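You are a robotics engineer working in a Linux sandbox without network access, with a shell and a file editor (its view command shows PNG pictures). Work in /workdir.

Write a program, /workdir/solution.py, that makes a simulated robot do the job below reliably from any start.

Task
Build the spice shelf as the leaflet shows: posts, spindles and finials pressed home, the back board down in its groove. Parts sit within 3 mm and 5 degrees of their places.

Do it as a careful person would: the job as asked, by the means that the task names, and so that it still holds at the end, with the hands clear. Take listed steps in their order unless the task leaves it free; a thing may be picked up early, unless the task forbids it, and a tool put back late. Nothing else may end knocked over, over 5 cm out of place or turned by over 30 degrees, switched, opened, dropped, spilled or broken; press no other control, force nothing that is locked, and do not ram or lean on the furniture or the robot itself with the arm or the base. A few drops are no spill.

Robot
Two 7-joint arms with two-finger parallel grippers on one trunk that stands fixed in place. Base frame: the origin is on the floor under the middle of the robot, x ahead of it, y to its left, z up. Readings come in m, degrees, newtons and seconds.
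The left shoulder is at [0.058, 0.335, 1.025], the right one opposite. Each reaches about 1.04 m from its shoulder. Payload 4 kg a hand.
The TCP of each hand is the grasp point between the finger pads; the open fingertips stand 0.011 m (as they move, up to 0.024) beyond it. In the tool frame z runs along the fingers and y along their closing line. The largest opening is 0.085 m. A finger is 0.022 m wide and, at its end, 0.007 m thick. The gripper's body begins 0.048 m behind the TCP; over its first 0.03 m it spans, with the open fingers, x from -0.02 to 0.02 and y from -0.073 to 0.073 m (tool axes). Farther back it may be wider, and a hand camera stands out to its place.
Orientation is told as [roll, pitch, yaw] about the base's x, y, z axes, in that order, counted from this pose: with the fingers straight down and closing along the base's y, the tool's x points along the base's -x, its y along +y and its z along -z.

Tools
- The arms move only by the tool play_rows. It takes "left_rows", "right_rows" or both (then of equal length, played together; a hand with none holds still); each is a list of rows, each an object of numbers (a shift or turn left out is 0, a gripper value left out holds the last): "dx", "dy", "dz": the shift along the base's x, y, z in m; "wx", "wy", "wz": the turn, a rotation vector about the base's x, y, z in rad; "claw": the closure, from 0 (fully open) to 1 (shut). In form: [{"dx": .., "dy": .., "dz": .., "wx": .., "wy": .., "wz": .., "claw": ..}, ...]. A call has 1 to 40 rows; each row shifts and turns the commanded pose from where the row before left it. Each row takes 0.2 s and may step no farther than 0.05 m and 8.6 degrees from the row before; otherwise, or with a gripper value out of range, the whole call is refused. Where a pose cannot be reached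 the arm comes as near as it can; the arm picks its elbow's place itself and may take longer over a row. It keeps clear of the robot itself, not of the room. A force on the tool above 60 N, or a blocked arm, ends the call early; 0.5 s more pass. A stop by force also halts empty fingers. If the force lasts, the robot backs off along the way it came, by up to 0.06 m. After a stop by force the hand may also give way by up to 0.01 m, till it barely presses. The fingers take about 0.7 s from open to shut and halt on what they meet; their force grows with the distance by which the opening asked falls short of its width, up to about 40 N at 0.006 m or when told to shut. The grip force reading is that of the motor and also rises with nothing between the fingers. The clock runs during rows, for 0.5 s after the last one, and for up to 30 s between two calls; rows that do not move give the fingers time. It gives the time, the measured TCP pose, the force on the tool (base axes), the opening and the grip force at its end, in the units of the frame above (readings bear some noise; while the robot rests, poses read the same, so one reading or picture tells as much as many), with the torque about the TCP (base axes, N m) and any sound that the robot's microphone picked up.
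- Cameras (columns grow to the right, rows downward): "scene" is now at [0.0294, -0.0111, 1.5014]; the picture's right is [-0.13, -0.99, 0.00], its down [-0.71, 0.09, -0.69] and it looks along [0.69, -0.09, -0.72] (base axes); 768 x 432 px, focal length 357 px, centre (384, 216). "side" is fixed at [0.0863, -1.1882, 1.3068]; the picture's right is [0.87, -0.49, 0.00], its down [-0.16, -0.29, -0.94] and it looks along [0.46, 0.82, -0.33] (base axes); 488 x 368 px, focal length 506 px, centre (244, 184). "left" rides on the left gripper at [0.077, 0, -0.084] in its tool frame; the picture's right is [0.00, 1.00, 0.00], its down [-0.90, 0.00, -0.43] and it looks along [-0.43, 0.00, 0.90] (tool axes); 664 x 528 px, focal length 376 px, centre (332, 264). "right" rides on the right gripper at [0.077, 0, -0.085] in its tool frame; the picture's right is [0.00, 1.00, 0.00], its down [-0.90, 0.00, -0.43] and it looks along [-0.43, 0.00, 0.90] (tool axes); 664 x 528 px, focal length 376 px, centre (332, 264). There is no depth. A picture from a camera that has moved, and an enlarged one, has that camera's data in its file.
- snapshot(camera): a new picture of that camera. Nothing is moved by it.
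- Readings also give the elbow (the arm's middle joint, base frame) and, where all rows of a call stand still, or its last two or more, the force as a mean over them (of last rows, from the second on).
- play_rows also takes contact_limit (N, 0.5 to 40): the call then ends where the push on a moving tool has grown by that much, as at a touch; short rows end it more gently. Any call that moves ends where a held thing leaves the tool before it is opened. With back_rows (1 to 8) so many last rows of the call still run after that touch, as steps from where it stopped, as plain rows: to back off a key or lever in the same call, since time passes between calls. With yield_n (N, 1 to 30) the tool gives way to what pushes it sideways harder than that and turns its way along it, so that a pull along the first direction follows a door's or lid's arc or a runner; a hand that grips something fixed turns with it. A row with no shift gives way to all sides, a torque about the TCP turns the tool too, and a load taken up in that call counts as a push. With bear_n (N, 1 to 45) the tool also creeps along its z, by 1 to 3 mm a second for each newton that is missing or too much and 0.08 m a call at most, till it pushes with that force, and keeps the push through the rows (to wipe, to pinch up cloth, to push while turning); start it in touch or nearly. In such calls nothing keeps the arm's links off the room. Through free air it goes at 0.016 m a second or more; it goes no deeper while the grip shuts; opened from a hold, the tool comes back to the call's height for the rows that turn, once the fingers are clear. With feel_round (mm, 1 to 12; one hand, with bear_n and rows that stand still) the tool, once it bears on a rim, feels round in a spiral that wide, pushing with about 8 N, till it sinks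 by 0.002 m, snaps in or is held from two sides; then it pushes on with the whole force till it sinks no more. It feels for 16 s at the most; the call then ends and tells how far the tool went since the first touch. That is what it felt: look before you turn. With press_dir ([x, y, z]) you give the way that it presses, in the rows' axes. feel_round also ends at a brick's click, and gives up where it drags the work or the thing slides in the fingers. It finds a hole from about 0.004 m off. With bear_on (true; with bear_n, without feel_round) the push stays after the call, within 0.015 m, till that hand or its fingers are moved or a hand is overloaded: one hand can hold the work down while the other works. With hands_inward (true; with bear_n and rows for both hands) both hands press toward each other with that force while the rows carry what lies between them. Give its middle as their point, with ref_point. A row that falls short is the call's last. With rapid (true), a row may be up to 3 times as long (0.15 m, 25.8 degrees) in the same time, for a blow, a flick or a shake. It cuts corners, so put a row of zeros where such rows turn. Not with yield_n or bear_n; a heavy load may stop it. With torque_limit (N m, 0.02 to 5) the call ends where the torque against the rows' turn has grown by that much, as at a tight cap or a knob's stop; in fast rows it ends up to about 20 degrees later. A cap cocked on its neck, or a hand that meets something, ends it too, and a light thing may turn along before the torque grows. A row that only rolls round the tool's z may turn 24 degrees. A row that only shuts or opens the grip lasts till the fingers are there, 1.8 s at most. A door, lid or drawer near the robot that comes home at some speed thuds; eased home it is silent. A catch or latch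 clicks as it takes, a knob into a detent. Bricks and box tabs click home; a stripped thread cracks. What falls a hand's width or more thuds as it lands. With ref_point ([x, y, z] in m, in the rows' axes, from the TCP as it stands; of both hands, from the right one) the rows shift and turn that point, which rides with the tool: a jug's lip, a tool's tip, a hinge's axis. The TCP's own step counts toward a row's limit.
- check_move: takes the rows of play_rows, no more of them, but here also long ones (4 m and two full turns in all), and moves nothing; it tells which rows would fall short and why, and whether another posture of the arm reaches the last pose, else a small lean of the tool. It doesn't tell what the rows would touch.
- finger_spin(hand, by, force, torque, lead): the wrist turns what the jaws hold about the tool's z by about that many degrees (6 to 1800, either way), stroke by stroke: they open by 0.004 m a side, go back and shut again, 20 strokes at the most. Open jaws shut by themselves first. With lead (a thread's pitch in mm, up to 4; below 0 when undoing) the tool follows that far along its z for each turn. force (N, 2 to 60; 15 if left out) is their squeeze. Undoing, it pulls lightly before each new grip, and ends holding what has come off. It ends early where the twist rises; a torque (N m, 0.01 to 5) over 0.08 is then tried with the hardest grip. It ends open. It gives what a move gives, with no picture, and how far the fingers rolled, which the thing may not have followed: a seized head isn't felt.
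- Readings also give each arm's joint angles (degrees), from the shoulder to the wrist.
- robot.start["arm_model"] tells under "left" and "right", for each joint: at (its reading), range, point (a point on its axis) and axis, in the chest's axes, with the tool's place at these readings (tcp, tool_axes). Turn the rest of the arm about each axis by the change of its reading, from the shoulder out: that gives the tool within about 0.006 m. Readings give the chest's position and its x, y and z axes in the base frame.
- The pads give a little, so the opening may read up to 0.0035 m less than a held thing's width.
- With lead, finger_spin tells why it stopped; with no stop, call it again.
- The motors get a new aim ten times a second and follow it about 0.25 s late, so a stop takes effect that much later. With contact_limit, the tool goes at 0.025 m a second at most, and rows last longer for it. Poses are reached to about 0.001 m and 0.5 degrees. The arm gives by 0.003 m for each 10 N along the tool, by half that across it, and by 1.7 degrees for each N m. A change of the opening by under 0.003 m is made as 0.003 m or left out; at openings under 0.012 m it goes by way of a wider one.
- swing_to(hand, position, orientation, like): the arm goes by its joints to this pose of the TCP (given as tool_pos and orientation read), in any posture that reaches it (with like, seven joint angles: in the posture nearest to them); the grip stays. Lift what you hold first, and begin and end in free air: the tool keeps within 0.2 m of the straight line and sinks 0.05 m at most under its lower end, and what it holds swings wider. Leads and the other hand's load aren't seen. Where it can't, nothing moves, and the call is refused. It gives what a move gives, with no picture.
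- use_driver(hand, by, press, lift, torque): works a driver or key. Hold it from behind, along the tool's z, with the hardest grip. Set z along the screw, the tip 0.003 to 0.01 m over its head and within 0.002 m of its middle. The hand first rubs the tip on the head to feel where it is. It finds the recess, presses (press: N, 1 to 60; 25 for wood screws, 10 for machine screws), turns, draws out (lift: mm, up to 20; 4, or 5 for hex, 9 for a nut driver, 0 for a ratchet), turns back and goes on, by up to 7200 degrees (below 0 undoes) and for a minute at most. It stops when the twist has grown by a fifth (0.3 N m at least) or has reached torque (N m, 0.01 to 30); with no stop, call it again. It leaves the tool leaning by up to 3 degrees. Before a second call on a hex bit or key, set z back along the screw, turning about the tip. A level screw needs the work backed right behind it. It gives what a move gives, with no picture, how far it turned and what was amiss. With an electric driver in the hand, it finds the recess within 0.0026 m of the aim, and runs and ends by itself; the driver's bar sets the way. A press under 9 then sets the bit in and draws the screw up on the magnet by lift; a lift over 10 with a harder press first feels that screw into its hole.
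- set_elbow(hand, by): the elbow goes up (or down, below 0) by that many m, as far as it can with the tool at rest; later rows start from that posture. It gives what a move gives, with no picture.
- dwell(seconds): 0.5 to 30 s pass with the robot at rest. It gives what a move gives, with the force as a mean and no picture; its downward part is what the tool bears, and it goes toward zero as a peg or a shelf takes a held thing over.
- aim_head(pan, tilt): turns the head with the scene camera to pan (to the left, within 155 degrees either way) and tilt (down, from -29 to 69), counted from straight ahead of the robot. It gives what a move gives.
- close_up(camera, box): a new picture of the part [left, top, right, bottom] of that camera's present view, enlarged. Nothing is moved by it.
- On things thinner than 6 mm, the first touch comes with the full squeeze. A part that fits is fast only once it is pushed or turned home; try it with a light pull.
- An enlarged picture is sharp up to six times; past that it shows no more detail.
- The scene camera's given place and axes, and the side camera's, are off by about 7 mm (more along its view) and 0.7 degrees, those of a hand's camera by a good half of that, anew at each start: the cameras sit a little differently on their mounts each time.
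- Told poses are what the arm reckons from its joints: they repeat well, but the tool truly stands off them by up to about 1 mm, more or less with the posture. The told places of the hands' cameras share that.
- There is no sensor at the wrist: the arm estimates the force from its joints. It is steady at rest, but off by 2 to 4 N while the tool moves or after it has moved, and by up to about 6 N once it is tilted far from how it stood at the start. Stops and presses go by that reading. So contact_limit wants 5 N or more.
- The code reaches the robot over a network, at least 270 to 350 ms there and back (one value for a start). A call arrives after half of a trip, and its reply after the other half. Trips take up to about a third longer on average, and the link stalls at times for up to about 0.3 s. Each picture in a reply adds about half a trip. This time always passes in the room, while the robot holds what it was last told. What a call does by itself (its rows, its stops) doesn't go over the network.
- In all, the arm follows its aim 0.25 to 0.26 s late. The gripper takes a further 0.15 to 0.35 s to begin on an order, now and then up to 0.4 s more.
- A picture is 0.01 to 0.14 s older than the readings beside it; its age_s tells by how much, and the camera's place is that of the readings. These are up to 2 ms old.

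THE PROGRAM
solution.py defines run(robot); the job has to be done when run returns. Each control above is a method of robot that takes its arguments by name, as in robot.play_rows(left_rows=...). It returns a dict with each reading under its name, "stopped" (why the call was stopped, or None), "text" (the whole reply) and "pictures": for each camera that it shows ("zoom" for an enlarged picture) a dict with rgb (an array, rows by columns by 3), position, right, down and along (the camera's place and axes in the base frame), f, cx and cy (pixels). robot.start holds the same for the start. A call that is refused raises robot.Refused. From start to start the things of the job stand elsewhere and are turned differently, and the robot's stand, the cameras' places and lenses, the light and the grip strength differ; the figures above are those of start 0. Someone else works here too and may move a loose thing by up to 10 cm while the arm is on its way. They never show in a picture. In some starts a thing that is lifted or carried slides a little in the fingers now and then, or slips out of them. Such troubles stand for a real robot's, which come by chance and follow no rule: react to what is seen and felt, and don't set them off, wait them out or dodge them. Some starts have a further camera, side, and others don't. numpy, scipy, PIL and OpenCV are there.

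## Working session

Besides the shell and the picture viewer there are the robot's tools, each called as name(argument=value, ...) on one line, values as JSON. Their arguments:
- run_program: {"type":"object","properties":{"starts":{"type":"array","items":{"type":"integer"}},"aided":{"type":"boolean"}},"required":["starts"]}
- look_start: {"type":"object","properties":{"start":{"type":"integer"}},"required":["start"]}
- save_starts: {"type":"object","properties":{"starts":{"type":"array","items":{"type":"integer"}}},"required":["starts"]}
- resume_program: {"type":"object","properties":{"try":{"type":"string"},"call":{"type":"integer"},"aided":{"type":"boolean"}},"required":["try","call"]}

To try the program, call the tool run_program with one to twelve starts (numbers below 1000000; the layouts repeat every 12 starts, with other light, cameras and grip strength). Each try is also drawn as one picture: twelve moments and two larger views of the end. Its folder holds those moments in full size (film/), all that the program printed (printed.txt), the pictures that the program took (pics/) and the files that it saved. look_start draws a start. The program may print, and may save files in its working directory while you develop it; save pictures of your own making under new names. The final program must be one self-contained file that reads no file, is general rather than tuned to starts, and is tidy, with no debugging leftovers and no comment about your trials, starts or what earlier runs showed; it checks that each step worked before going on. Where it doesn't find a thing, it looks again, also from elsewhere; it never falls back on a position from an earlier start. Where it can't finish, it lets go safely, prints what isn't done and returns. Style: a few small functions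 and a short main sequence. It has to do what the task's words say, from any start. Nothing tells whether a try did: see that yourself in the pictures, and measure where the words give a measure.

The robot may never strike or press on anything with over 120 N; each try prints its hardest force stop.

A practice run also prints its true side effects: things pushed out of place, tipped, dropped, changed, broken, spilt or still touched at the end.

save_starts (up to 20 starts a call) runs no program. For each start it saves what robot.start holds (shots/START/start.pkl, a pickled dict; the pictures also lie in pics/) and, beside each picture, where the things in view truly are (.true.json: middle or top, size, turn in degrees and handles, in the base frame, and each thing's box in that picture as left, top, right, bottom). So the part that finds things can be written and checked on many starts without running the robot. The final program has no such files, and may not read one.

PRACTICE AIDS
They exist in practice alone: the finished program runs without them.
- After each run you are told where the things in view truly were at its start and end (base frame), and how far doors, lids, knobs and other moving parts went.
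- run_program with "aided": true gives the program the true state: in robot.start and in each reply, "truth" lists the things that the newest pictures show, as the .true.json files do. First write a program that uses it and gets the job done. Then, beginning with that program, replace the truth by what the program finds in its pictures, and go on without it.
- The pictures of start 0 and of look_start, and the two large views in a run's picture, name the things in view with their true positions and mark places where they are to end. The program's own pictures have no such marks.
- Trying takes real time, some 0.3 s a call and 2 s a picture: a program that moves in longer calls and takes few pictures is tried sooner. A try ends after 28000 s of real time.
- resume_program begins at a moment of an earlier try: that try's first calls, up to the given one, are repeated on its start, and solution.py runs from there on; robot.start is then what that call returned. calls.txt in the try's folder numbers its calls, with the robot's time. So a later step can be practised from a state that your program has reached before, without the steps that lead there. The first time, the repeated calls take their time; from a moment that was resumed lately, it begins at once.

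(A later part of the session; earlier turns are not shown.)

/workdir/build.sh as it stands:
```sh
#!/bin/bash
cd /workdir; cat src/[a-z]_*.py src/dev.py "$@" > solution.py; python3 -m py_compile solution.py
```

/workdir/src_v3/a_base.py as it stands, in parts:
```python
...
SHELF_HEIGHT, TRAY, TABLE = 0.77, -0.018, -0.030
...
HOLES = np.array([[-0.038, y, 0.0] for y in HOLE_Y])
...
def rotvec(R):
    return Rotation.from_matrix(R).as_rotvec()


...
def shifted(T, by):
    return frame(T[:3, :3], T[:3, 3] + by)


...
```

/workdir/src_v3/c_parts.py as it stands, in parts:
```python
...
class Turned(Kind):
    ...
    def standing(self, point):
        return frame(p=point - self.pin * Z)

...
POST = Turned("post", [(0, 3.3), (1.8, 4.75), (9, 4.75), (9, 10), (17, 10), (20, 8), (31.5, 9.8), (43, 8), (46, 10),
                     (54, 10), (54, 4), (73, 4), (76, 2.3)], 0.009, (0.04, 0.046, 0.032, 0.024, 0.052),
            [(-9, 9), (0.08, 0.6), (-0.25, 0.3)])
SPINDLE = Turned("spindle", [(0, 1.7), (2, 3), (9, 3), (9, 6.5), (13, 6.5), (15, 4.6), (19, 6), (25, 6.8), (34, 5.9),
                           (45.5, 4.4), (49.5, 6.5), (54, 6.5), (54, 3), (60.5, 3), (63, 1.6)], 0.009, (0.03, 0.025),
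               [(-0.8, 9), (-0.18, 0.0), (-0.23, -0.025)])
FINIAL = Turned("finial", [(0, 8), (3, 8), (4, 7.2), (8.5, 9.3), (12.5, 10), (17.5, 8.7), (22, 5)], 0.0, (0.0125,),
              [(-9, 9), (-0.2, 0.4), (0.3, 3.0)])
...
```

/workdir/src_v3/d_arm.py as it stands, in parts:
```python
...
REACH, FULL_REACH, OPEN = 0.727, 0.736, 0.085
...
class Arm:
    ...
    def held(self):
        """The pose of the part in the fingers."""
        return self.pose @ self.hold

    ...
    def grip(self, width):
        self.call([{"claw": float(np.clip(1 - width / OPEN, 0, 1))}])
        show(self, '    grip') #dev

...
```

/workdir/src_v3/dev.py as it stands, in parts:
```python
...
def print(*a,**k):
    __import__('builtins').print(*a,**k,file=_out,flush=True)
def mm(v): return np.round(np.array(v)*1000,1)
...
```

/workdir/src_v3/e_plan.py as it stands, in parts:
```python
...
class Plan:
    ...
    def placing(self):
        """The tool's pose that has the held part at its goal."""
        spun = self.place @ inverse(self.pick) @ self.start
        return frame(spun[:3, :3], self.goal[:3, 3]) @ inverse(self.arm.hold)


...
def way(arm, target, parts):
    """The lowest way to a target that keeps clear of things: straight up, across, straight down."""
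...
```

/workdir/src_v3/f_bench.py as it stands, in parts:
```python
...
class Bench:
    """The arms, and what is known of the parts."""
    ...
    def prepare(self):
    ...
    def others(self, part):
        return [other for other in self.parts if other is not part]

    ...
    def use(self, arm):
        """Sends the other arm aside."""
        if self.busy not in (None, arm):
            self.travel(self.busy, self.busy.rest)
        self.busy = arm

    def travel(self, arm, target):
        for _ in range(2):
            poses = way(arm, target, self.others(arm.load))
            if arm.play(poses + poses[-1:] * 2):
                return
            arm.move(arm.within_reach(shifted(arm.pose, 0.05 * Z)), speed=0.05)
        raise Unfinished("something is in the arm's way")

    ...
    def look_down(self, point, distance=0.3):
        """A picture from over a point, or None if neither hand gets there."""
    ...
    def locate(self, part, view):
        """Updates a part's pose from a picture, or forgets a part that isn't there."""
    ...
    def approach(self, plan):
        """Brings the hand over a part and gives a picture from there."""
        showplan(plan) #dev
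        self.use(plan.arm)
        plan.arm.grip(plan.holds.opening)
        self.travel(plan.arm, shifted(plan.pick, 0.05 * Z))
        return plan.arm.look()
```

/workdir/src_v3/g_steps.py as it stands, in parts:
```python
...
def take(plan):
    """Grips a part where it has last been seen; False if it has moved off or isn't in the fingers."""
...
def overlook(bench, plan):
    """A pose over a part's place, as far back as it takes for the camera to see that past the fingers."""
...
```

```bash
cd /workdir && cat src/g_steps.py src/h_main.py src/dev.py; cat tl.py lg.sh vv.py
```

```text
# ---------------------------------------------------------------- taking and leaving

def take(plan):
    """Grips a part where it has last been seen; False if it has moved off or isn't in the fingers."""
    arm, part = plan.arm, plan.part
    shift, upright = part.middle - part.kind.middle(plan.start), isinstance(part.kind, Turned) and part.pose[2, 2] > 0.9
    tool = shifted(plan.pick, shift) if upright else part.pose @ inverse(plan.start) @ plan.pick
    print('  shift', mm(shift), np.degrees(rotvec(tool[:3, :3] @ plan.pick[:3, :3].T)).round(1)) #dev
    if np.linalg.norm(shift) > 0.005 or part.pose[:3, 2] @ plan.start[:3, 2] < 0.98:
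        return False
    arm.move(arm.within_reach(shifted(tool, 0.03 * Z)), speed=0.1)
    if arm.move(tool, contact_limit=10):
        arm.grip(0)
        if abs(arm.width - plan.holds.width) < 0.003:
            planned, seen = inverse(plan.pick) @ plan.start, inverse(arm.pose) @ part.pose
            arm.load, arm.picked = part, arm.pose
            arm.hold = shifted(planned, (part.kind.middle(seen) - part.kind.middle(planned)) * (1, 0, 1))
            print('  took', round(arm.width * 1e3, 1), mm(arm.hold[:3, 3])) #dev
            return True
    arm.grip(plan.holds.opening)
    arm.move(arm.within_reach(shifted(arm.pose, 0.045 * Z)), speed=0.1)
    return False


def let_go(arm):
    arm.load = None
    arm.grip(min(arm.width + 0.012, OPEN))
    arm.move(arm.within_reach(shifted(arm.pose, 0.045 * Z)), speed=0.1)


def lay(bench, arm, tool):
    """Sets the held part down with the tool at a pose."""
    bench.travel(arm, shifted(tool, 0.025 * Z))
    arm.move(tool, contact_limit=6)
    arm.load.pose = tool @ arm.hold
    let_go(arm)


def put_back(bench, arm):
    lay(bench, arm, arm.picked)


def leave_built(plan):
    plan.part.built, plan.part.pose = True, plan.goal
    let_go(plan.arm)


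# ---------------------------------------------------------------- posts, spindles and finials

def overlook(bench, plan):
    """A pose over a part's place, as far back as it takes for the camera to see that past the fingers."""
    tool = plan.placing()
    for back in np.arange(0.015, 0.09, 0.005):
        pose = shifted(tool, 0.025 * Z - back * unit(tool[:3, 0] * (1, 1, 0)))
        seen = apply(inverse(pose @ CAMERA), plan.goal[:3, 3] + plan.part.kind.pin * Z)
        if seen[1] < -0.1 * seen[2]:
            break
    while room(plan.arm.within_reach(pose)[None], plan.arm.balls, bench.others(plan.part)) < 0.012:
        pose = shifted(pose, 0.005 * Z)
    return pose


def enter(bench, plan, radius):
    """Brings the held part into its hole or onto its pin, feeling round if need be; True if it is there."""
    arm = plan.arm
    arm.look() #dev
    bench.travel(arm, overlook(bench, plan))
    bench.register(arm.look())
    note(arm) #dev
    tool, arm.heard = plan.placing(), ""
    bench.travel(arm, shifted(tool, 0.017 * Z))
    arm.move(shifted(tool, -0.008 * Z), contact_limit=7)
    print('  touch', mm(arm.pose[:3, 3] - tool[:3, 3])) #dev
    return arm.pose[2, 3] < tool[2, 3] + 0.004 or arm.feel(10, radius)


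def tamp(bench, part):
    """Presses a part home from above with the shut fingers; True if it is."""
    plan = bench.direct([part], top_holds(part.kind), part.pose)
    if plan is None:
        return False
    arm, top = plan.arm, plan.pick[2, 3]
    bench.approach(plan)
    arm.heard = ""
    arm.move(shifted(plan.pick, 0.012 * Z), speed=0.07)
    arm.move(shifted(plan.pick, -0.006 * Z), contact_limit=7)
    print('  tamp', mm(arm.pose[:3, 3] - plan.pick[:3, 3])) #dev
    home = arm.push(35, top - 0.003) or abs(arm.pose[2, 3] - top) < 0.002
    print('  tamped', mm(arm.pose[:3, 3] - plan.pick[:3, 3]), 'snap' in arm.heard) #dev
    arm.move(arm.within_reach(shifted(arm.pose, 0.03 * Z)), speed=0.1)
    return home


def press(bench, plan):
    """Presses the held part home, and from above if it slides in the fingers; True if it is home."""
    if not any(enter(bench, plan, radius) for radius in (4, 8)):
        put_back(bench, plan.arm)
        return False
    snapped = plan.arm.push(30, plan.placing()[2, 3] - 0.0025)
    print('  pressed', mm((plan.arm.pose - plan.placing())[:3, 3]), snapped) #dev
    leave_built(plan)
    return snapped or tamp(bench, plan.part)


def fit_turned(bench, kind, point):
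    """Finds a post, spindle or finial and presses it home at a point."""
    seat, near = kind.standing(point), LOOKOUTS[0]
    for _ in range(12):
        if not bench.search(kind, near):
            raise Unfinished(f"a {kind.name} can't be found")
        plan = bench.plan(kind, seat)
        near = plan.part.middle * (1, 1, 0)
        try:
            if not (bench.locate(plan.part, bench.approach(plan)) and take(plan)):
                continue
            if plan.goal is not seat:
                lay(bench, plan.arm, plan.placing())
            elif press(bench, plan):
                return
            else:
                bench.parts.remove(plan.part)
        except Dropped:
            bench.parts.remove(plan.part)
            near = plan.arm.pose[:3, 3] * (1, 1, 0)
    raise Unfinished(f"a {kind.name} won't go in")


# ---------------------------------------------------------------- the rail

def locate_rail(view, pose, slack):
    holes, pixels = find_holes(view, apply(pose, RAIL_HOLES), RAIL_RADII, 0.012)
    print('  rail holes', len(holes)) #dev
    return fit_holes(view, holes, pixels, slack) @ pose if len(holes) > 1 else pose


def fit_rail(bench):
    rail = bench.rail
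    for _ in range(4):
        plan = bench.direct([rail], RAIL_HOLDS, frame(p=RAIL_HOME))
        arm = plan.arm
        bench.use(arm)
        view = bench.look_down(np.array([-0.02, 0, 0.03]), 0.25)
        bench.follow(Evidence(view, SPINDLE_ROW).refine(np.eye(4)), view)
        rail.pose = locate_rail(bench.approach(plan), rail.pose, [0.01, 0.01, 0.0007, 0, 0, 0.03])
        if not take(plan):
            continue
        bench.travel(arm, shifted(plan.placing(), 0.035 * Z))
        seen = locate_rail(arm.look(), arm.held, [0.001, 0.005, 0.003, 0.02, 0, 0.002])
        note(arm) #dev
        print('  in hand', mm((seen - arm.held)[:3, 3]), np.degrees(rotvec(seen[:3, :3])).round(2)) #dev
        tool, arm.heard = plan.placing(), ""
        arm.move(shifted(tool, 0.027 * Z), speed=0.05)
        arm.move(shifted(tool, -0.01 * Z), contact_limit=7)
        print('  touch', mm(arm.pose[:3, 3] - tool[:3, 3])) #dev
        if arm.pose[2, 3] > tool[2, 3] + 0.004:
            arm.feel(10, 3)
        arm.push(15, tool[2, 3] - 0.003)
        print('  pressed', mm(arm.pose[:3, 3] - tool[:3, 3]), 'snap' in arm.heard) #dev
        if arm.pose[2, 3] < tool[2, 3] + 0.002:
            return leave_built(plan)
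        put_back(bench, arm)
    raise Unfinished("the rail won't go on")


# ---------------------------------------------------------------- the back board

FREE_LEAN = np.radians(4.25)


def take_board(bench):
    """Lifts the back board out of its slot. Where it stands at the end of the arms' reach, it is
    leaned toward the robot as little as will do."""
    board = bench.board
    view = bench.look_down(np.array([0.03, 0, 0.03]))
    bench.register(view)
    evidence = Evidence(view, BOARD)
    standing = evidence.refine(board.pose)
    print('  board', mm(standing[:3, 3]), np.degrees(rotvec(standing[:3, :3])).round(2)) #dev
    if not evidence.accepts(standing):
        raise Unfinished("the back board can't be found")

    for lean in np.radians([0, 3] + list(np.arange(5, 11, 0.25))):
        free = pivoted(standing, -min(lean, FREE_LEAN) * Y, standing[:3, 3] + 0.01 * Z)
        board.pose = pivoted(free, -max(lean - FREE_LEAN, 0) * Y, apply(free, 0.075 * Z))
        if plan := bench.direct([board], BOARD_HOLDS, frame(p=BOARD_HOME)):
            break
    else:
        raise Unfinished("the back board is out of reach")
    print('  lean', np.degrees(lean)) #dev
    bench.approach(plan)
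    if take(plan):
        if plan.arm.pull(0.026 * free[:3, 2], 12):
            return plan
        let_go(plan.arm)
    board.pose = standing
    return None


def slot_board(bench, arm):
    """Feels the held board into the groove, one corner first; True if it went down all the way."""
    flat = frame(p=(0.02, 0, 0)) @ inverse(arm.hold)
    bench.travel(arm, shifted(flat, 0.015 * Z))
    arm.probe(-0.03 * Z, 10)
    print('  flat', mm(arm.pose[:3, 3] - flat[:3, 3])) #dev
    arm.hold = inverse(arm.pose) @ shifted(arm.held, -Z * arm.held[2, 3])
    corner = np.array([0.0335, 0.165, 0])

    def tipped(shift, lean, pitch):
        pose = pivoted(frame(p=BOARD_HOME * (1, 1, 0)), np.radians([-pitch, -lean, 0]), corner)
        return shifted(pose, shift) @ inverse(arm.hold)

    arm.move(shifted(arm.pose, 0.012 * Z), tipped((0.003, -0.012, 0.008), 6, 2.5), speed=0.05)
    arm.look() #dev
    note(arm) #dev
    arm.move(tipped((0.003, -0.012, -0.003), 6, 2.5), tipped((-0.004, -0.012, -0.0035), 6, 2.5),
             tipped((-0.002, -0.012, -0.004), 6, 2.5), speed=0.01, loaded=True)
    arm.probe(0.027 * Y, 7)
    dy = (arm.aim - tipped((0, 0, 0), 6, 2.5))[1, 3]
    print('  wall', mm(dy)) #dev
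    arm.look() #dev
    arm.move(*(tipped((-0.002, dy + 0.001, -0.004), 6, pitch) for pitch in np.linspace(2.5, 0, 8)),
             *(tipped((0, dy, -0.004), lean, 0) for lean in (4, 2, 0)), speed=0.01, loaded=True)
    arm.probe(-0.02 * Z, 12)
    print('  depth', mm(arm.held[:3, 3]), np.degrees(rotvec(arm.held[:3, :3])).round(2)) #dev
    arm.look() #dev
    return arm.held[2, 3] < 0.002 - GROOVE_DEPTH and abs(arm.held[1, 3]) < 0.005


def fit_board(bench):
    plan = take_board(bench) or take_board(bench)
    if not (plan and any(slot_board(bench, plan.arm) for _ in range(3))):
        raise Unfinished("the back board won't go into its groove")
    leave_built(plan)


# ---------------------------------------------------------------- the job

STEPS = ([("the corner posts", fit_turned, POST, hole) for hole in HOLES[[8, 0]]]
         + [("the spindles", fit_turned, SPINDLE, hole) for hole in HOLES[1:8]]
         + [("the rail", fit_rail)]
         + [("the finials", fit_turned, FINIAL, hole + (SHOULDER + RAIL_THICKNESS) * Z) for hole in HOLES[[8, 0]]]
         + [("the back board", fit_board)])


def clear_hands(bench):
    """Sets down whatever is still held, and takes the hands away."""
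    arm = bench.busy
    if arm and arm.load is bench.board:
        arm.probe(-0.15 * Z, 6)
        let_go(arm)
    elif arm and arm.load:
        put_back(bench, arm)
    bench.use(None)


def run(robot):
    bench, steps = None, list(STEPS)
    try:
        bench = Bench(robot)
        bench.prepare()
        while steps:
            _, step, *arguments = steps[0]
            step(bench, *arguments)
            steps.pop(0)
        print("The shelf is built.")
    except (Unfinished, Dropped, robot.Refused) as trouble:
        print(f"Stopped: {trouble}. Not done: {', '.join(dict.fromkeys(step[0] for step in steps))}.")
    if bench:
        with contextlib.suppress(Unfinished, Dropped, robot.Refused):
            clear_hands(bench)


import sys, os, pickle, time
np.set_printoptions(precision=4,suppress=True,linewidth=170)
_run='runs' in os.getcwd()
_out=open('log.txt','w') if _run else sys.stdout
def print(*a,**k):
    __import__('builtins').print(*a,**k,file=_out,flush=True)
def mm(v): return np.round(np.array(v)*1000,1)
def show(a,tag=''):
    r=a.reading
    extra=[l for l in r['text'].split('\n') if not l.startswith(('left_','right_','chest','head','clock','left joints','right joints'))]
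    print(tag,a.side[0],'t',r['clock'],'p',mm(a.pose[:3,3]),'off',mm(a.pose[:3,3]-a.aim[:3,3]),np.degrees(rotvec(a.pose[:3,:3]@a.aim[:3,:3].T)).round(1),'F',a.force.round(1),'w',round(a.width*1000,1),'q',a.read('joint angles').round().astype(int),*extra)
_n=[0]
def record(a,v,reply):
    _n[0]+=1
    d=dict(v.__dict__);d['rgb']=d['rgb'].astype(np.uint8)
    T=a.truth=reply.get('truth') or []
    os.makedirs('v',exist_ok=True);pickle.dump((d,a.side,a.kit,a.mount,a.pose,a.width,T),open('v/%03d.pkl'%_n[0],'wb'))
    near=[t for t in T if any(k in t['name'] for k in('post','finial','spindle','rail','back')) and np.linalg.norm(np.array(t['centre'])-a.base_pose[:3,3])<.07]
    print('    view',_n[0],*['| %s %s tilt %s'%(t['name'].split()[-1],mm(apply(inverse(a.kit),t['centre'])).round().astype(int),t['tilt']) for t in near])
def desc(T):
    z=T[:3,2];x=T[:3,0];return 'p%s tilt %.0f az %.0f cam az %.0f z %.1f'%(mm(T[:3,3]).round().astype(int),np.degrees(np.arccos(np.clip(-z[2],-1,1))),np.degrees(np.arctan2(z[1],z[0])),np.degrees(np.arctan2(x[1],x[0])),x[2])
def showplan(p):
    k=p.part.kind
    print('PLAN',k.name,p.arm.side,'direct' if p.goal[2,2]>.9 else 'relay','w%.0f'%(p.holds.width*1e3),'cost %.1f'%p.cost,'part',mm(p.part.middle).round(),p.part.pose[:3,2].round(2),'\n   pick',desc(p.pick),'| place',desc(p.place),'| hold',mm((inverse(p.pick)@p.part.pose)[:3,3]))
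def note(a):
    pickle.dump(dict(hold=a.hold,kind=a.load.kind.name),open('v/%03d.note'%_n[0],'wb'))
    k=a.load.kind;c=apply(a.kit@a.held,Z*np.ptp(k.solids[...,2])/2)
    t=min((t for t in a.truth if k.name in t['name']),key=lambda t:np.linalg.norm(c-t['centre']),default=None)
    if t: print('  inhand',_n[0],mm((t['centre']-c)@a.base_pose[:3,:3]).round().astype(int),'tilt',t['tilt'])
import pickle,glob,sys
src=''.join(open(f).read() for f in sorted(glob.glob('/workdir/src/[a-z]_*.py')))+open('/workdir/src/dev.py').read()
exec(src)
from PIL import Image
def mkview(d):
    v=View.__new__(View);v.__dict__.update(d);v.rgb=v.rgb.astype(np.float32);return v
def load9(i):
    side,kit,mount,views,T=pickle.load(open(f'/workdir/runs/009_start{i}/views.pkl','rb'))
    out=[]
    for tag,d in views:
        v=mkview(d);v.pose=inverse(kit)@v.told@(np.eye(4) if tag=='scene' else mount);out.append(v)
    return side,kit,mount,out,T
def tile(ims,cols,fn):
    h=max(i.shape[0] for i in ims);w=max(i.shape[1] for i in ims);rows=-(-len(ims)//cols)
    W=np.zeros((h*rows,w*cols,3),np.uint8)
    for k,i in enumerate(ims):
        i=np.clip(i,0,255).astype(np.uint8)
        if i.ndim==2:i=np.dstack([i]*3)
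        W[k//cols*h:k//cols*h+i.shape[0],k%cols*w:k%cols*w+i.shape[1]]=i
    Image.fromarray(W).save(fn)
def prep(v,mount,w=.085,tint=None):
    v.hidden=hand_mask(v,v.pose@inverse(CAMERA@mount),w);v.tray_tint=tint;v.scores=[]
def traytint(v):
    P=np.concatenate([grid((-.095,-.15),(-.07,.15),TRAY,.003),grid((-.143,-.15),(-.128,.15),TRAY,.003)])
    return np.median(v.sample(v.project(P),tints(v.rgb))[v.shows(P)],0)[1:]
def draw(v,kind,T,im,col):
    w,m=covered(v,apply(T,kind.solids));m=(m>.5).astype(np.uint8);e=(cv2.dilate(m,np.ones((3,3),np.uint8))>m);im[w][e]=col
KINDS={'post':POST,'finial':FINIAL,'spindle':SPINDLE,'rail':RAIL,'back board':BOARD}
class Fake:
    def __init__(s,i): s.start=pickle.load(open(f'/workdir/shots/{i}/start.pkl','rb'))
def fakebench(i):
    side,kit,mount,views,T=pickle.load(open(f'/workdir/runs/009_start{i}/views.pkl','rb'))
    b=Bench.__new__(Bench);rb=Fake(i);b.arms=[Arm(rb,s,kit) for s in('left','right')];b.busy=b.arms[side=='right']
    b.rail,b.board=Part(RAIL, frame(p=RAIL_REST)), Part(BOARD, frame(p=BOARD_REST))
    b.parts=[b.rail,b.board]+[Part(SPINDLE,SPINDLE.standing(p)) for p in SPINDLE_RESTS]
    b.parts+=[Part(KINDS[n],P) for n,P in pickle.load(open(f'/workdir/lay/lay{i}.pkl','rb'))]
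    return b
#!/bin/bash
# compact log
grep -v -e '^      ' -e '^    grip' -e '^    view' -e swing $1/log.txt | awk '(!/adjust/ || /CAL/) && (!/^    play/ || (/stopped|reach|DROP|pop|thud|crack/ && !/as much as was asked/))' | sed -e 's/; the commanded pose.*//' -e 's/(right hand)//;s/(left hand)//' -e 's/ q \[[^]]*\]//' -e 's/ off \[[^]]*\] \[[^]]*\]//' -e 's/| hold.*//' -e 's/ z -*0\.[0-9]//g' -e 's/  */ /g' -e 's/\[ /[/g' -e 's/ cam az -*[0-9]*//g' -e 's/ p\[[^]]*\] tilt / /g' -e 's/ \[0. 0. [01].\]//g'| cut -c1-200 | tr '\n' ';' | sed -e 's/;PLAN/\nPLAN/g;s/;Trace/\nTrace/' -e 's/; /;/g'; echo
exec(open('/workdir/tl.py').read())
def loadv(run,n):
    d,side,kit,mount,pose,w,T=pickle.load(open(f'/workdir/runs/{run}/v/{n:03d}.pkl','rb'))
    v=mkview(d);v.side,v.kit,v.mount,v.tool,v.w,v.T=side,kit,mount,pose,w,T
    if v.tray_tint is not None and len(v.tray_tint)==2:
        if (run,side) not in _L:
            for m in range(1,200):
                d,s,k,mo,*_=pickle.load(open(f'/workdir/runs/{run}/v/{m:03d}.pkl','rb'))
                if s==side: break
            u=mkview(d);u.pose=inverse(kit)@u.told@mount;P=grid((-.095,-.15),(-.07,.15),TRAY,.003)
            _L[run,side]=np.median(u.sample(u.project(P),tints(u.rgb))[u.shows(P)],0)[0]
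        v.tray_tint=np.r_[_L[run,side],v.tray_tint]
    return v
_L={}
if __name__=='__main__':
    cols,scale=int(sys.argv[1]),float(sys.argv[2]);ims=[]
    for a in sys.argv[3:]:
        run,ns=a.split(':')
        for n in ns.split(','):
            v=loadv(run,int(n));im=cv2.resize(v.rgb.astype(np.uint8),(int(664*scale),int(528*scale)),interpolation=cv2.INTER_AREA)
            cv2.putText(im,f'{run[-7:]}:{n}',(4,14),0,.45,(255,255,0),1);ims.append(im)
    tile(ims,cols,'/workdir/pics/vv.png')
```

```bash
cd /workdir && ls runs | tr '\n' ' '; echo; grep -n -A42 DROPPED runs/014_start15/log.txt | cut -c1-330 | sed -e 's/ q \[[^]]*\]//' | grep -v '^[0-9]*-      ' | head -60
```

```text
002_start0 004_start5 005_start0 006_start0 007_start0 008_start1 009_start0 009_start1 009_start10 009_start11 009_start2 009_start3 009_start4 009_start5 009_start6 009_start7 009_start8 009_start9 010_start0 010_start1 010_start3 010_start5 011_start0 011_start1 011_start6 011_start7 012_start0 012_start2 012_start6 012_start9 013_start18 013_start30 013_start42 013_start6 014_start15 014_start16 014_start22 014_start23 014_start25 014_start32 014_start41 014_start9 
187:    play DROPPED r t 245.9 p [-89.5 -60.9 105.3] off [ -43.8 -336.2   79.7] [  0.3  -0.2 -59.8] F [-2.6  0.6  0.7] w 0.0 stopped in row 18 (right hand): the held thing left the tool; the commanded pose is now the measured one
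188-PLAN spindle left direct w14 cost 1.4 part [ 35. 255.  16.] [0. 0. 1.] 
189-   pick p[ 31 254  26] tilt 20 az 20 cam az 20 z 0.3 | place p[-41 -77  32] tilt 20 az -40 cam az -40 z 0.3 | hold [-10.3   0.   39.9]
190-    play r t 250.1 p [-276.9 -306.6  280. ] off [-0.3 -0.1 -0. ] [ 0.2 -0.2 -0.1] F [0.1 0.2 0. ] w 0.0
191-    grip l t 252.1 p [-277.1  338.4  281.4] off [0. 0. 0.] [0. 0. 0.] F [-0.6 -1.   0.4] w 24.8
192-    play l t 256.0 p [ 31.4 253.3  75.2] off [ 0.1 -0.3 -0.8] [0.1 0.  0.2] F [ 1.1 -1.8  0.6] w 24.8
193-    view 22 | spindle [ 34 255  16] tilt 0
195-  shift [-1.  0.  0.] [0. 0. 0.]
196-    play l t 258.2 p [ 29.5 253.6  56.2] off [-0.7 -0.   0.2] [ 0.1  0.  -0.3] F [ 1.2 -3.  -1. ] w 24.8
197-    play l t 260.7 p [ 31.2 254.2  26.2] off [1.  0.6 0.2] [-0.2  0.   0. ] F [ 0.2 -1.4 -0.5] w 24.8
198-    grip l t 262.2 p [ 31.3 254.2  26.4] off [0.1 0.  0.2] [0. 0. 0.] F [ 0.2 -1.5 -0.5] w 12.5
199-  took 12.5 [-11.5   0.   39.8]
200-    view 23 | spindle [ 34 301  16] tilt 0 | spindle [ 34 255  18] tilt 0
201-    play l t 266.8 p [-74.9 -48.7  57. ] off [-0.3  0.6 -0.4] [-0.3 -0.2  0.1] F [-0.4 -2.2  1.2] w 12.5
202-    view 24 | spindle [-72 -51  48] tilt 0
203-  holes 5
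204-  follow [-0.5  0.6] 0.01
205-  inhand 24 [1 0 0] tilt 0
206-    play l t 269.6 p [-40.2 -79.1  49.5] off [-0.  -0.9  0.1] [0.3 0.2 0.2] F [ 0.1 -0.7  2.1] w 12.5
207-    play l t 271.4 p [-40.3 -78.   36.9] off [-0.1  0.2 12.5] [ 0.   0.5 -0.3] F [ 1.3  0.6 -4.7] w 12.5 heard: snap stopped in row 1 (left hand): the force on the tool changed by as much as was asked; the commanded pose now lies on the row's line, as far along as the tool got
208-  touch [-0.1  0.2  4.5]
209-    feel l t 289.3 p [-41.7 -78.8  31.6] off [0. 0. 0.] [0. 0. 0.] F [ 0.  -0.4  7.7] w 12.5 the left tool went since the first touch: [-0.0019, 0.0002, -0.0003]
210-    view 25 | spindle [-68 -67 -12] tilt 90 | spindle [ -39 -120   24] tilt 0 | spindle [-39 -81  24] tilt 1
211-    play l t 292.3 p [-74.5 -51.9  49.2] off [ 0.1 -2.6 -8.2] [-0.2  0.5 -0.7] F [ 6.8 -8.3  1.7] w 12.5
212-    view 26 | spindle [-84 -45 -12] tilt 90 | spindle [-74 -94  42] tilt 4 | spindle [-72 -54  40] tilt 4
213-  holes 0
214-  inhand 26 [1 0 0] tilt 4
215-    play l t 295.1 p [-45.2 -71.5  44. ] off [-5.   6.7 -5.4] [1.5 0.9 0.2] F [-2.9  4.  -0.8] w 12.5
216-    play l t 296.5 p [-45.2 -72.6  40.8] off [-5.   5.6 16.4] [1.5 0.6 0.5] F [-0.3  1.   1.2] w 12.5 stopped in row 1 (left hand): the force on the tool changed by as much as was asked; the commanded pose now lies on the row's line, as far along as the tool got
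217-  touch [-5.   5.6  8.4]
218-    feel l t 312.1 p [-48.8 -67.4  32.4] off [0. 0. 0.] [0. 0. 0.] F [ 0.4 -1.1  1.8] w 12.5 the left tool went since the first touch: [-0.0037, 0.0049, -0.0088] stopped in row 10 (left hand): it sank and bears again, or is held from two sides; the commanded pose is now the measured one
220-    play l t 313.6 p [-48.9 -67.4  32.4] off [-0.1 -0.   3. ] [0.  0.  0.1] F [-1.1 -0.   5.8] w 12.5
222-    play l t 315.1 p [-48.8 -67.4  32.4] off [ 0.5 -0.3  6. ] [-0.1 -0.   0.1] F [-3.   1.4  9.5] w 12.5
224-    play l t 316.7 p [-48.9 -67.3  32.4] off [ 1.4 -1.   9. ] [-0.3 -0.3  0.1] F [-2.2  0.6 11.8] w 12.5
226-    play l t 318.2 p [-49.  -67.3  32.3] off [ 2.1 -1.5 11.9] [-0.4 -0.5  0.1] F [-2.1  0.8 14.3] w 12.5
228-    play l t 319.7 p [-49.1 -67.3  32.3] off [ 2.7 -2.1 14.9] [-0.5 -0.6  0. ] F [-2.   0.4 17.2] w 12.5
```

```bash
cd /workdir && grep -h 'feel' runs/01[0-4]*/log.txt | sed -e 's/ q \[[^]]*\]//' -e 's/ off \[[^]]*\] \[[^]]*\]//' -e 's/  */ /g' | cut -c1-330 | head -30; grep -h 'touch' runs/014*/log.txt | grep -v play | tr -d '[]' | awk '{printf "%s ", $4}'; python3 -c "import mujoco" ; nproc
```

```text
 feel r t 87.9 p [-36.3 141.8 51.7] F [2. 0.1 5.2] w 19.4 the right tool went since the first touch: [-0.0013, -0.0022, -0.0012]
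 feel r t 152.5 p [ -56.6 -152.5 30.7] F [2.2 2. 2.7] w 18.6 the right tool went since the first touch: [-0.003, 0.0006, -0.0148] heard: snap stopped in row 10 (right hand): it sank and bears again, or is held from two sides; the commanded pose is now the measured one
 feel r t 194.2 p [ -39.8 -119.2 31.7] F [-1.7 0.5 1.7] w 12.5 the right tool went since the first touch: [0.0014, 0.0, -0.001] heard: snap stopped in row 10 (right hand): it sank and bears again, or is held from two sides; the commanded pose is now the measured one
 feel r t 223.6 p [-44.9 -77.7 31.2] F [ 2. -0.3 1.7] w 12.9 the right tool went since the first touch: [-0.0024, 0.0009, -0.0014] heard: snap stopped in row 10 (right hand): it sank and bears again, or is held from two sides; the commanded pose is now the measured one
 feel r t 256.9 p [-42. -38.8 31.2] F [-2.9 -1.5 1.8] w 12.5 the right tool went since the first touch: [0.0016, -0.0001, -0.001] heard: snap stopped in row 10 (right hand): it sank and bears again, or is held from two sides; the commanded pose is now the measured one
 feel r t 85.4 p [-50.3 152.7 19.7] F [2.7 4.5 7. ] w 0.0 the right tool went since the first touch: [0.0035, 0.0037, -0.0029]
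 feel r t 157.1 p [ -54.4 -155.5 36.3] F [2.7 5. 6.7] w 18.9 the right tool went since the first touch: [-0.0006, -0.0004, -0.0003]
 feel r t 196.0 p [ -45.8 -118.7 31.1] F [2.1 2.7 2. ] w 12.3 the right tool went since the first touch: [-0.0027, -0.0011, -0.0013] heard: snap stopped in row 10 (right hand): it sank and bears again, or is held from two sides; the commanded pose is now the measured one
 feel r t 229.8 p [-44.4 -77.7 30.8] F [-1.1 -0.2 -0.7] w 12.3 the right tool went since the first touch: [0.0003, 0.0003, -0.0011] heard: snap stopped in row 10 (right hand): it sank and bears again, or is held from two sides; the commanded pose is now the measured one
 feel l t 282.8 p [-42.6 -37.3 32.4] F [ 0.9 -0.4 -0.1] w 12.9 the left tool went since the first touch: [-0.0027, 0.0009, -0.0013] heard: snap stopped in row 10 (left hand): it sank and bears again, or is held from two sides; the commanded pose is now the measured one
 feel r t 92.1 p [-50.9 149.6 35.1] F [-0.8 0.3 -1.8] w 18.9 the right tool went since the first touch: [0.0027, 0.0003, -0.0101] heard: snap stopped in row 10 (right hand): it sank and bears again, or is held from two sides; the commanded pose is now the measured one
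 feel l t 79.2 p [-25.6 147.2 40.8] F [-4.3 4.4 8.7] w 18.9 the left tool went since the first touch: [0.0014, 0.0002, -0.0013]
 feel r t 251.6 p [-45.4 1.9 30.6] F [ 1.3 -0.3 0.8] w 12.5 the right tool went since the first touch: [-0.0023, 0.0005, -0.0014] heard: snap stopped in row 10 (right hand): it sank and bears again, or is held from two sides; the commanded pose is now the measured one
 feel l t 367.3 p [-35.3 142.6 86.4] F [-0.4 -1.6 4.8] w 12.5 the left tool went since the first touch: [0.0008, -0.0001, 0.0005] heard: pop stops so far: 1, the hardest at 71 N
 feel l t 224.8 p [ -39.9 -117.4 25.7] F [-1.4 -1.6 0.3] w 12.8 the left tool went since the first touch: [-0.0013, 0.0026, -0.0149] heard: snap stopped in row 10 (left hand): it sank and bears again, or is held from two sides; the commanded pose is now the measured one
 feel l t 260.0 p [-38.5 -79.3 30.9] F [-0.5 -0.6 0.4] w 12.4 the left tool went since the first touch: [-0.0008, -0.0002, -0.0095] heard: snap stopped in row 10 (left hand): it sank and bears again, or is held from two sides; the commanded pose is now the measured one
 feel l t 296.4 p [-38.3 -38.4 30. ] F [-1.3 -0.9 -3. ] w 12.4 the left tool went since the first touch: [0.0011, 0.003, -0.011] heard: snap stopped in row 10 (left hand): it sank and bears again, or is held from two sides; the commanded pose is now the measured one
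 feel l t 442.8 p [-46.9 152.3 92.5] F [ 0. -0.1 8.8] w 12.8 the left tool went since the first touch: [-0.0006, -0.0011, 0.0007] stops so far: 1, the hardest at 76 N
 feel l t 499.7 p [-45.9 161. 81.6] F [-1.7 0.1 0.9] w 20.0 the left tool went since the first touch: [-0.0028, -0.0007, -0.0233] heard: snap, snap stops so far: 1, the hardest at 76 N stopped in row 10 (left hand): it sank and bears again, or is held from two sides; the commanded pose is now the measured one
 feel l t 392.4 p [-39.5 122.5 32.3] F [ 0.8 -0.2 0.2] w 12.5 the left tool went since the first touch: [-0.0009, 0.0003, -0.0072] heard: snap stopped in row 10 (left hand): it sank and bears again, or is held from two sides; the commanded pose is now the measured one
 feel l t 428.5 p [-38.4 122.8 33.8] F [ 0.3 -0.8 2.5] w 12.3 the left tool went since the first touch: [0.0, 0.0007, -0.006] stopped in row 10 (left hand): it sank and bears again, or is held from two sides; the commanded pose is now the measured one
 feel r t 132.1 p [-53.9 151.4 35.5] F [ 2. -5.6 4.5] w 19.2 the right tool went since the first touch: [-0.0027, 0.0007, -0.0023]
 feel r t 215.3 p [ -58.3 -159.9 35.1] F [ 6.9 -3.8 5.1] w 18.8 the right tool went since the first touch: [-0.003, -0.0011, -0.0015]
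 feel l t 289.3 p [-41.7 -78.8 31.6] F [ 0. -0.4 7.7] w 12.5 the left tool went since the first touch: [-0.0019, 0.0002, -0.0003]
 feel l t 312.1 p [-48.8 -67.4 32.4] F [ 0.4 -1.1 1.8] w 12.5 the left tool went since the first touch: [-0.0037, 0.0049, -0.0088] stopped in row 10 (left hand): it sank and bears again, or is held from two sides; the commanded pose is now the measured one
 feel l t 385.8 p [-42.1 -75.5 40.1] F [ 1.9 -0.2 3.9] w 12.5 the left tool went since the first touch: [-0.0023, 0.0023, -0.0085] stopped in row 10 (left hand): it sank and bears again, or is held from two sides; the commanded pose is now the measured one
 feel l t 489.0 p [-43.1 -74.9 46.7] F [0.3 1.5 9.1] w 12.5 the left tool went since the first touch: [-0.0015, 0.0018, -0.0054]
 feel l t 500.5 p [-44.4 -74.6 37.6] F [ 0.1 -2.1 2.4] w 12.5 the left tool went since the first touch: [-0.0042, 0.0037, -0.0097] stopped in row 10 (left hand): it sank and bears again, or is held from two sides; the commanded pose is now the measured one
 feel l t 590.0 p [-41.5 -75.9 32.7] F [-2.3 -0.5 9.2] w 12.8 the left tool went since the first touch: [-0.0006, 0.0021, -0.0003]
 feel l t 600.0 p [-40.7 -78. 32.6] F [ 0.1 -1.3 2.3] w 12.8 the left tool went since the first touch: [0.0002, 0.0, -0.0057] stopped in row 9 (left hand): it sank and bears again, or is held from two sides; the commanded pose is now the measured one
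1.2 1.4 1.1 4.5 289.3 8.4 312.1 19.7 385.8 21.4 489.0 16.2 500.5 6.8 590.0 6.8 600.0 1.1 1.1 7.1 202.8 2.1 1. 1.2 1.1 1. 6.8 407.2 -0.3 1.8 1.8 1.2 1.7 1.4 1. 1.2 1.1 1. 1.3 7. 426.5 7.1 437.8 0. 1.6 1.8 1.4 1.7 1.3 1.7 1.5 6.3 317.9 1.2 1.2 1.3 -0. 1.6 1.5 1.8 1.1 1.1 1.2 0.9 1. 1.1 1.1 0.8 0. 1.5 1.3 0.7 1.1 1.5 1.8 0.7 0.6 1.4 1.1 1.2 -0.2 1.5 1.6 1. 8.2 146.5 19. 171.6 18.1 225.9 8.3 249.2 1.1 0.8 1.1 1.1 1. 1.1 1.1 -0.4 1.8 1.4 1.8 1.2 1.4 1.2 1.3 1.2 1.2 1.3 1.7 0.3 1.5 1. 2
```

```bash
cd /workdir && cat > /tmp/t1.py <<'E'
import json,glob
for i in range(12):
    T=json.load(open(glob.glob(f'/workdir/shots/{i}/pics/*scene*.true.json')[0]))
    T=T if isinstance(T,list) else T.get('things',T)
    print(i,[(t['name'].split()[-1][:3],t.get('tilt'),round(t['centre'][2],4)) for t in T if any(k in t['name'] for k in('post','finial'))])
print(T[0])
E
python3 /tmp/t1.py; cat tplan.py; ls lay; grep -B3 -A12 -h 'DROPPED' runs/010_start1/log.txt | cut -c1-220 | sed -e 's/ q \[[^]]*\]//' | head -40
```

```text
0 [('pos', 90, 0.762), ('fin', 0, 0.763), ('pos', 90, 0.762), ('fin', 94, 0.75)]
1 [('pos', 90, 0.762), ('fin', 0, 0.763), ('pos', 90, 0.762), ('fin', 0, 0.763)]
2 [('pos', 90, 0.762), ('fin', 94, 0.75), ('pos', 90, 0.762), ('fin', 0, 0.763)]
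3 [('pos', 90, 0.762), ('fin', 0, 0.763), ('pos', 90, 0.762), ('fin', 0, 0.763)]
4 [('pos', 90, 0.762), ('fin', 94, 0.75), ('pos', 90, 0.762), ('fin', 0, 0.763)]
5 [('pos', 90, 0.762), ('fin', 0, 0.763), ('pos', 90, 0.762), ('fin', 0, 0.763)]
6 [('pos', 90, 0.762), ('fin', 0, 0.763), ('pos', 90, 0.762), ('fin', 0, 0.763)]
7 [('pos', 90, 0.762), ('fin', 0, 0.763), ('pos', 90, 0.762), ('fin', 0, 0.763)]
8 [('pos', 90, 0.762), ('fin', 0, 0.763), ('pos', 90, 0.762), ('fin', 0, 0.763)]
9 [('pos', 90, 0.762), ('fin', 94, 0.75), ('pos', 90, 0.762), ('fin', 0, 0.763)]
10 [('pos', 90, 0.762), ('fin', 0, 0.763), ('pos', 90, 0.762), ('fin', 0, 0.763)]
11 [('pos', 90, 0.762), ('fin', 0, 0.763), ('pos', 90, 0.762), ('fin', 0, 0.763)]
{'name': 'gallery rail', 'centre': [0.605, -0.03, 0.77], 'size': [0.352, 0.02, 0.012], 'yaw': -90.0, 'tilt': 0, 'foot_top_z': [0.764, 0.776], 'box': [349, 235, 451, 245]}
exec(open('/workdir/tl.py').read())
for i in map(int,sys.argv[2:]):
    b=fakebench(i);print('=====',i)
    steps=[(POST,POST.standing(HOLES[k])) for k in (8,0)]+[(SPINDLE,SPINDLE.standing(h)) for h in HOLES[1:8]]+[(None,None)]+[(FINIAL,FINIAL.standing(HOLES[k]+.057*Z)) for k in (8,0)]
    for k,seat in steps:
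        if k is None: b.rail.pose=frame(p=RAIL_HOME);continue
        if k.name[0] not in sys.argv[1]:
            p=b.loose(k)[0];p.built=True;p.pose=seat;continue
        for _ in range(3):
            t0=time.time();p=b.plan(k,seat)
            if p is None: print('NO PLAN',k.name);p=b.loose(k)[0];p.built=True;p.pose=seat;break
            print('%.0fs'%(time.time()-t0),k.name[0],p.arm.side[0],'direct' if p.goal is seat else 'relay','w%.0f'%(p.holds.width*1e3),'c%.1f'%p.cost,desc(p.pick),'|',desc(p.place));p.part.pose=p.goal;b.busy=p.arm
            if p.goal is seat: p.part.built=True;break
lay0.pkl
lay1.pkl
lay10.pkl
lay11.pkl
lay2.pkl
lay3.pkl
lay4.pkl
lay5.pkl
lay6.pkl
lay7.pkl
lay8.pkl
lay9.pkl
```

```bash
cd /workdir && cat > inject.py <<'E'

# practice only: lets go of carried parts at random, to exercise the recovery
_rng=np.random.default_rng(None)
_P=[0.5]
_travel=Bench.travel
def _drop(self,arm,target):
    poses=way(arm,target,self.others(arm.load))
    k=int(_rng.integers(max(1,len(poses)//3),len(poses)+1))
    path=[arm.base_aim]+[arm.kit@T for T in poses[:k]][:38]
    rows=[dict(zip(("dx","dy","dz","wx","wy","wz"),np.r_[b[:3,3]-a[:3,3],rotvec(b[:3,:3]@a[:3,:3].T)].tolist())) for a,b in zip(path,path[1:])]
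    rows[max(0,len(rows)-3)]['claw']=float(max(0,1-(arm.width+.012)/OPEN))
    kind=arm.load.kind.name
    arm.reading=arm.robot.play_rows(**{arm.side+'_rows':rows+[{},{}]});arm.base_aim=arm.base_pose
    print('INJECT',kind,mm(arm.held[:3,3]).round())
    arm.grip(0)
def _travel2(self,arm,target):
    if arm.load and isinstance(arm.load.kind,Turned) and np.linalg.norm((target-arm.pose)[:3,3])>.07 and _rng.random()<_P[0]:
        _drop(self,arm,target)
    _travel(self,arm,target)
Bench.travel=_travel2
E
cat > exp9.py <<'E'

def run(robot):
    _P[0]=1
    bench=Bench(robot);bench.prepare()
    jobs=[(POST,HOLES[8]),(POST,HOLES[0])]+[(SPINDLE,HOLES[i]) for i in (1,2,3,4,5,1,2)]+[(FINIAL,HOLES[i]+.057*Z) for i in (8,0)]
    for n,(kind,point) in enumerate(jobs):
        for _ in range(3):
            try:
                seat=kind.standing(point)
                plan=bench.plan(kind,seat)
                if not (bench.locate(plan.part,bench.approach(plan)) and take(plan)): continue
                bench.travel(plan.arm,overlook(bench,plan) if plan.goal is seat else shifted(plan.placing(),.025*Z))
                _drop(bench,plan.arm,shifted(plan.arm.pose,.01*Z))
            except Dropped:
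                bench.parts.remove(plan.part);break
            except Unfinished as e:
                print('UNF',e);break
        if n in (1,4,8,10):
            for p in ((-.04,.1),(-.04,-.12)):
                print('LOOK');bench.look_down(np.array([*p,TRAY]))
    for p in ((-.04,.28),(-.04,-.3),(-.19,0),(.06,0)):
        print('LOOK');bench.look_down(np.array([*p,TRAY]))
    bench.use(None)
E
./build.sh inject.py exp9.py && echo ok
```

```text
ok
```

run_program(starts=[0,7,3,11], aided=true)

```text
start 0: the program ran to its end; ended at 263 s after 118 calls; force stops 0; side effects: none; picture: runs/015_start0/film.png
truly, at the start (base frame, m): gallery rail middle [0.605, -0.13, 0.77], turned -90.0 degrees; arched back board middle [0.825, -0.13, 0.796], turned -90.0 degrees; turned spindle middle [0.675, 0.24, 0.786], turned -90.0 degrees; turned spindle middle [0.675, 0.194, 0.786], turned -90.0 degrees; turned spindle middle [0.675, 0.148, 0.786], turned -90.0 degrees; turned spindle middle [0.675, 0.102, 0.786], turned -90.0 degrees; turned spindle middle [0.75, 0.217, 0.786], turned -90.0 degrees; turned spindle middle [0.75, 0.171, 0.786], turned -90.0 degrees; turned spindle middle [0.75, 0.125, 0.786], turned -90.0 degrees; corner post middle [0.77, -0.358, 0.762], turned 177.0 degrees; brass finial middle [0.685, -0.37, 0.763], turned -143.0 degrees; corner post middle [0.825, -0.482, 0.762], turned -111.0 degrees; brass finial middle [0.511, -0.237, 0.75], turned 35.0 degrees; lettered mug middle [0.44, 0.895, 0.978], turned -38.0 degrees; water bottle middle [0.581, 0.914, 1.046], turned 20.0 degrees; water bottle cap middle [0.581, 0.914, 1.168], turned 20.0 degrees
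truly, at the end (base frame, m): gallery rail middle [0.596, -0.435, 0.77], turned -85.0 degrees; arched back board middle [0.812, -0.411, 0.796], turned -83.0 degrees; turned spindle middle [0.623, -0.064, 0.786], turned -84.0 degrees; turned spindle middle [0.628, -0.11, 0.786], turned -83.0 degrees; turned spindle middle [0.633, -0.156, 0.786], turned -86.0 degrees; turned spindle middle [0.631, -0.223, 0.77], turned -177.0 degrees; turned spindle middle [0.7, -0.079, 0.786], turned -84.0 degrees; turned spindle middle [0.705, -0.125, 0.786], turned -83.0 degrees; turned spindle middle [0.71, -0.17, 0.786], turned -84.0 degrees; corner post middle [0.647, -0.272, 0.8], turned -73.0 degrees; brass finial middle [0.698, -0.666, 0.763], turned -137.0 degrees; corner post middle [0.788, -0.768, 0.774], turned -110.0 degrees; brass finial middle [0.566, -0.124, 0.762], turned 91.0 degrees; oak shelf board middle [0.703, -0.428, 0.761], turned -83.0 degrees; shelf kit board middle [0.703, -0.427, 0.756], turned -84.0 degrees
truly, parts that move: laser bracket slides from 0 (shut) to 160 (open) mm: -0 at the start, -0 to -0 on the way, -0 at the end

start 7: the program ran to its end; ended at 281 s after 124 calls; force stops 0; side effects: none; picture: runs/015_start7/film.png
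truly, at the start (base frame, m): gallery rail middle [0.52, 0.406, 0.77], turned -45.0 degrees; arched back board middle [0.675, 0.562, 0.796], turned -45.0 degrees; turned spindle middle [0.308, 0.718, 0.786], turned -45.0 degrees; turned spindle middle [0.34, 0.685, 0.786], turned -45.0 degrees; turned spindle middle [0.373, 0.653, 0.786], turned -45.0 degrees; turned spindle middle [0.405, 0.62, 0.786], turned -45.0 degrees; turned spindle middle [0.377, 0.754, 0.786], turned -45.0 degrees; turned spindle middle [0.41, 0.722, 0.786], turned -45.0 degrees; turned spindle middle [0.442, 0.689, 0.786], turned -45.0 degrees; corner post middle [0.845, 0.38, 0.762], turned -149.0 degrees; brass finial middle [0.695, 0.269, 0.763], turned 133.0 degrees; corner post middle [0.926, 0.263, 0.762], turned -149.0 degrees; brass finial middle [0.691, 0.21, 0.763], turned -1.0 degrees; oak shelf board middle [0.598, 0.484, 0.761], turned -45.0 degrees; shelf kit board middle [0.598, 0.484, 0.756], turned -45.0 degrees; spice shelf leaflet middle [0.828, 0.658, 0.873], turned -38.0 degrees
truly, at the end (base frame, m): gallery rail middle [0.52, 0.406, 0.77], turned -45.0 degrees; arched back board middle [0.675, 0.562, 0.796], turned -45.0 degrees; turned spindle middle [0.346, 0.667, 0.77], turned 34.0 degrees; turned spindle middle [0.481, 0.478, 0.758], turned 75.0 degrees; turned spindle middle [0.428, 0.602, 0.773], turned -128.0 degrees; turned spindle middle [0.607, 0.345, 0.758], turned 53.0 degrees; turned spindle middle [0.4, 0.67, 0.758], turned -140.0 degrees; turned spindle middle [0.548, 0.474, 0.787], turned -133.0 degrees; turned spindle middle [0.542, 0.546, 0.776], turned -136.0 degrees; corner post middle [0.835, 0.38, 0.762], turned -175.0 degrees; brass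 finial middle [0.487, 0.502, 0.762], turned -19.0 degrees; corner post middle [0.554, 0.456, 0.779], turned -73.0 degrees; brass finial middle [0.762, 0.218, 0.763], turned -21.0 degrees; oak shelf board middle [0.598, 0.484, 0.761], turned -45.0 degrees; shelf kit board middle [0.598, 0.484, 0.756], turned -45.0 degrees

start 3: the program ran to its end; ended at 315 s after 136 calls; force stops 0; side effects: spice spindle1 on the floor; picture: runs/015_start3/film.png
truly, at the start (base frame, m): gallery rail middle [0.605, -0.03, 0.77], turned -90.0 degrees; arched back board middle [0.825, -0.03, 0.796], turned -90.0 degrees; turned spindle middle [0.675, 0.34, 0.786], turned -90.0 degrees; turned spindle middle [0.675, 0.294, 0.786], turned -90.0 degrees; turned spindle middle [0.675, 0.248, 0.786], turned -90.0 degrees; turned spindle middle [0.675, 0.202, 0.786], turned -90.0 degrees; turned spindle middle [0.75, 0.317, 0.786], turned -90.0 degrees; turned spindle middle [0.75, 0.271, 0.786], turned -90.0 degrees; turned spindle middle [0.75, 0.225, 0.786], turned -90.0 degrees; corner post middle [0.773, -0.259, 0.762], turned 31.0 degrees; brass finial middle [0.592, -0.266, 0.763], turned -162.0 degrees; corner post middle [0.788, -0.389, 0.762], turned 91.0 degrees; brass finial middle [0.703, -0.298, 0.763], turned 18.0 degrees; oak shelf board middle [0.715, -0.03, 0.761], turned -90.0 degrees; shelf kit board middle [0.715, -0.03, 0.756], turned -90.0 degrees
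truly, at the end (base frame, m): gallery rail middle [0.605, -0.03, 0.77], turned -90.0 degrees; arched back board middle [0.825, -0.03, 0.796], turned -90.0 degrees; turned spindle middle [0.635, 0.125, 0.764], turned 135.0 degrees; turned spindle middle [0.384, 0.313, 0.008], turned 3.0 degrees; turned spindle middle [0.62, 0.155, 0.758], turned -7.0 degrees; turned spindle middle [0.631, -0.115, 0.758], turned 167.0 degrees; turned spindle middle [0.633, 0.019, 0.758], turned -5.0 degrees; turned spindle middle [0.705, 0.189, 0.758], turned -37.0 degrees; turned spindle middle [0.672, 0.028, 0.776], turned -20.0 degrees; corner post middle [0.681, -0.289, 0.761], turned -172.0 degrees; brass finial middle [0.596, -0.231, 0.763], turned -154.0 degrees; corner post middle [0.703, -0.389, 0.762], turned -20.0 degrees; brass finial middle [0.704, -0.297, 0.763], turned 16.0 degrees

start 11: the program ran to its end; ended at 322 s after 137 calls; force stops 0; side effects: none; picture: runs/015_start11/film.png
truly, at the start (base frame, m): gallery rail middle [0.605, -0.03, 0.77], turned -90.0 degrees; arched back board middle [0.825, -0.03, 0.796], turned -90.0 degrees; turned spindle middle [0.675, 0.34, 0.786], turned -90.0 degrees; turned spindle middle [0.675, 0.294, 0.786], turned -90.0 degrees; turned spindle middle [0.675, 0.248, 0.786], turned -90.0 degrees; turned spindle middle [0.675, 0.202, 0.786], turned -90.0 degrees; turned spindle middle [0.75, 0.317, 0.786], turned -90.0 degrees; turned spindle middle [0.75, 0.271, 0.786], turned -90.0 degrees; turned spindle middle [0.75, 0.225, 0.786], turned -90.0 degrees; corner post middle [0.798, -0.221, 0.762], turned -112.0 degrees; brass finial middle [0.597, -0.288, 0.763], turned 7.0 degrees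; corner post middle [0.768, -0.416, 0.762], turned 6.0 degrees; brass finial middle [0.619, -0.242, 0.763], turned -147.0 degrees; oak shelf board middle [0.715, -0.03, 0.761], turned -90.0 degrees
truly, at the end (base frame, m): gallery rail middle [0.605, -0.03, 0.77], turned -90.0 degrees; arched back board middle [0.825, -0.03, 0.796], turned -90.0 degrees; turned spindle middle [0.633, -0.017, 0.771], turned -77.0 degrees; turned spindle middle [0.64, 0.031, 0.765], turned -157.0 degrees; turned spindle middle [0.627, -0.009, 0.758], turned -27.0 degrees; turned spindle middle [0.652, -0.057, 0.758], turned -180.0 degrees; turned spindle middle [0.678, 0.186, 0.77], turned 164.0 degrees; turned spindle middle [0.719, 0.154, 0.775], turned -18.0 degrees; turned spindle middle [0.714, 0.187, 0.758], turned 113.0 degrees; corner post middle [0.719, -0.38, 0.762], turned 160.0 degrees; brass finial middle [0.6, -0.287, 0.763], turned 8.0 degrees; corner post middle [0.632, -0.396, 0.762], turned 173.0 degrees; brass finial middle [0.618, -0.225, 0.763], turned -158.0 degrees
```

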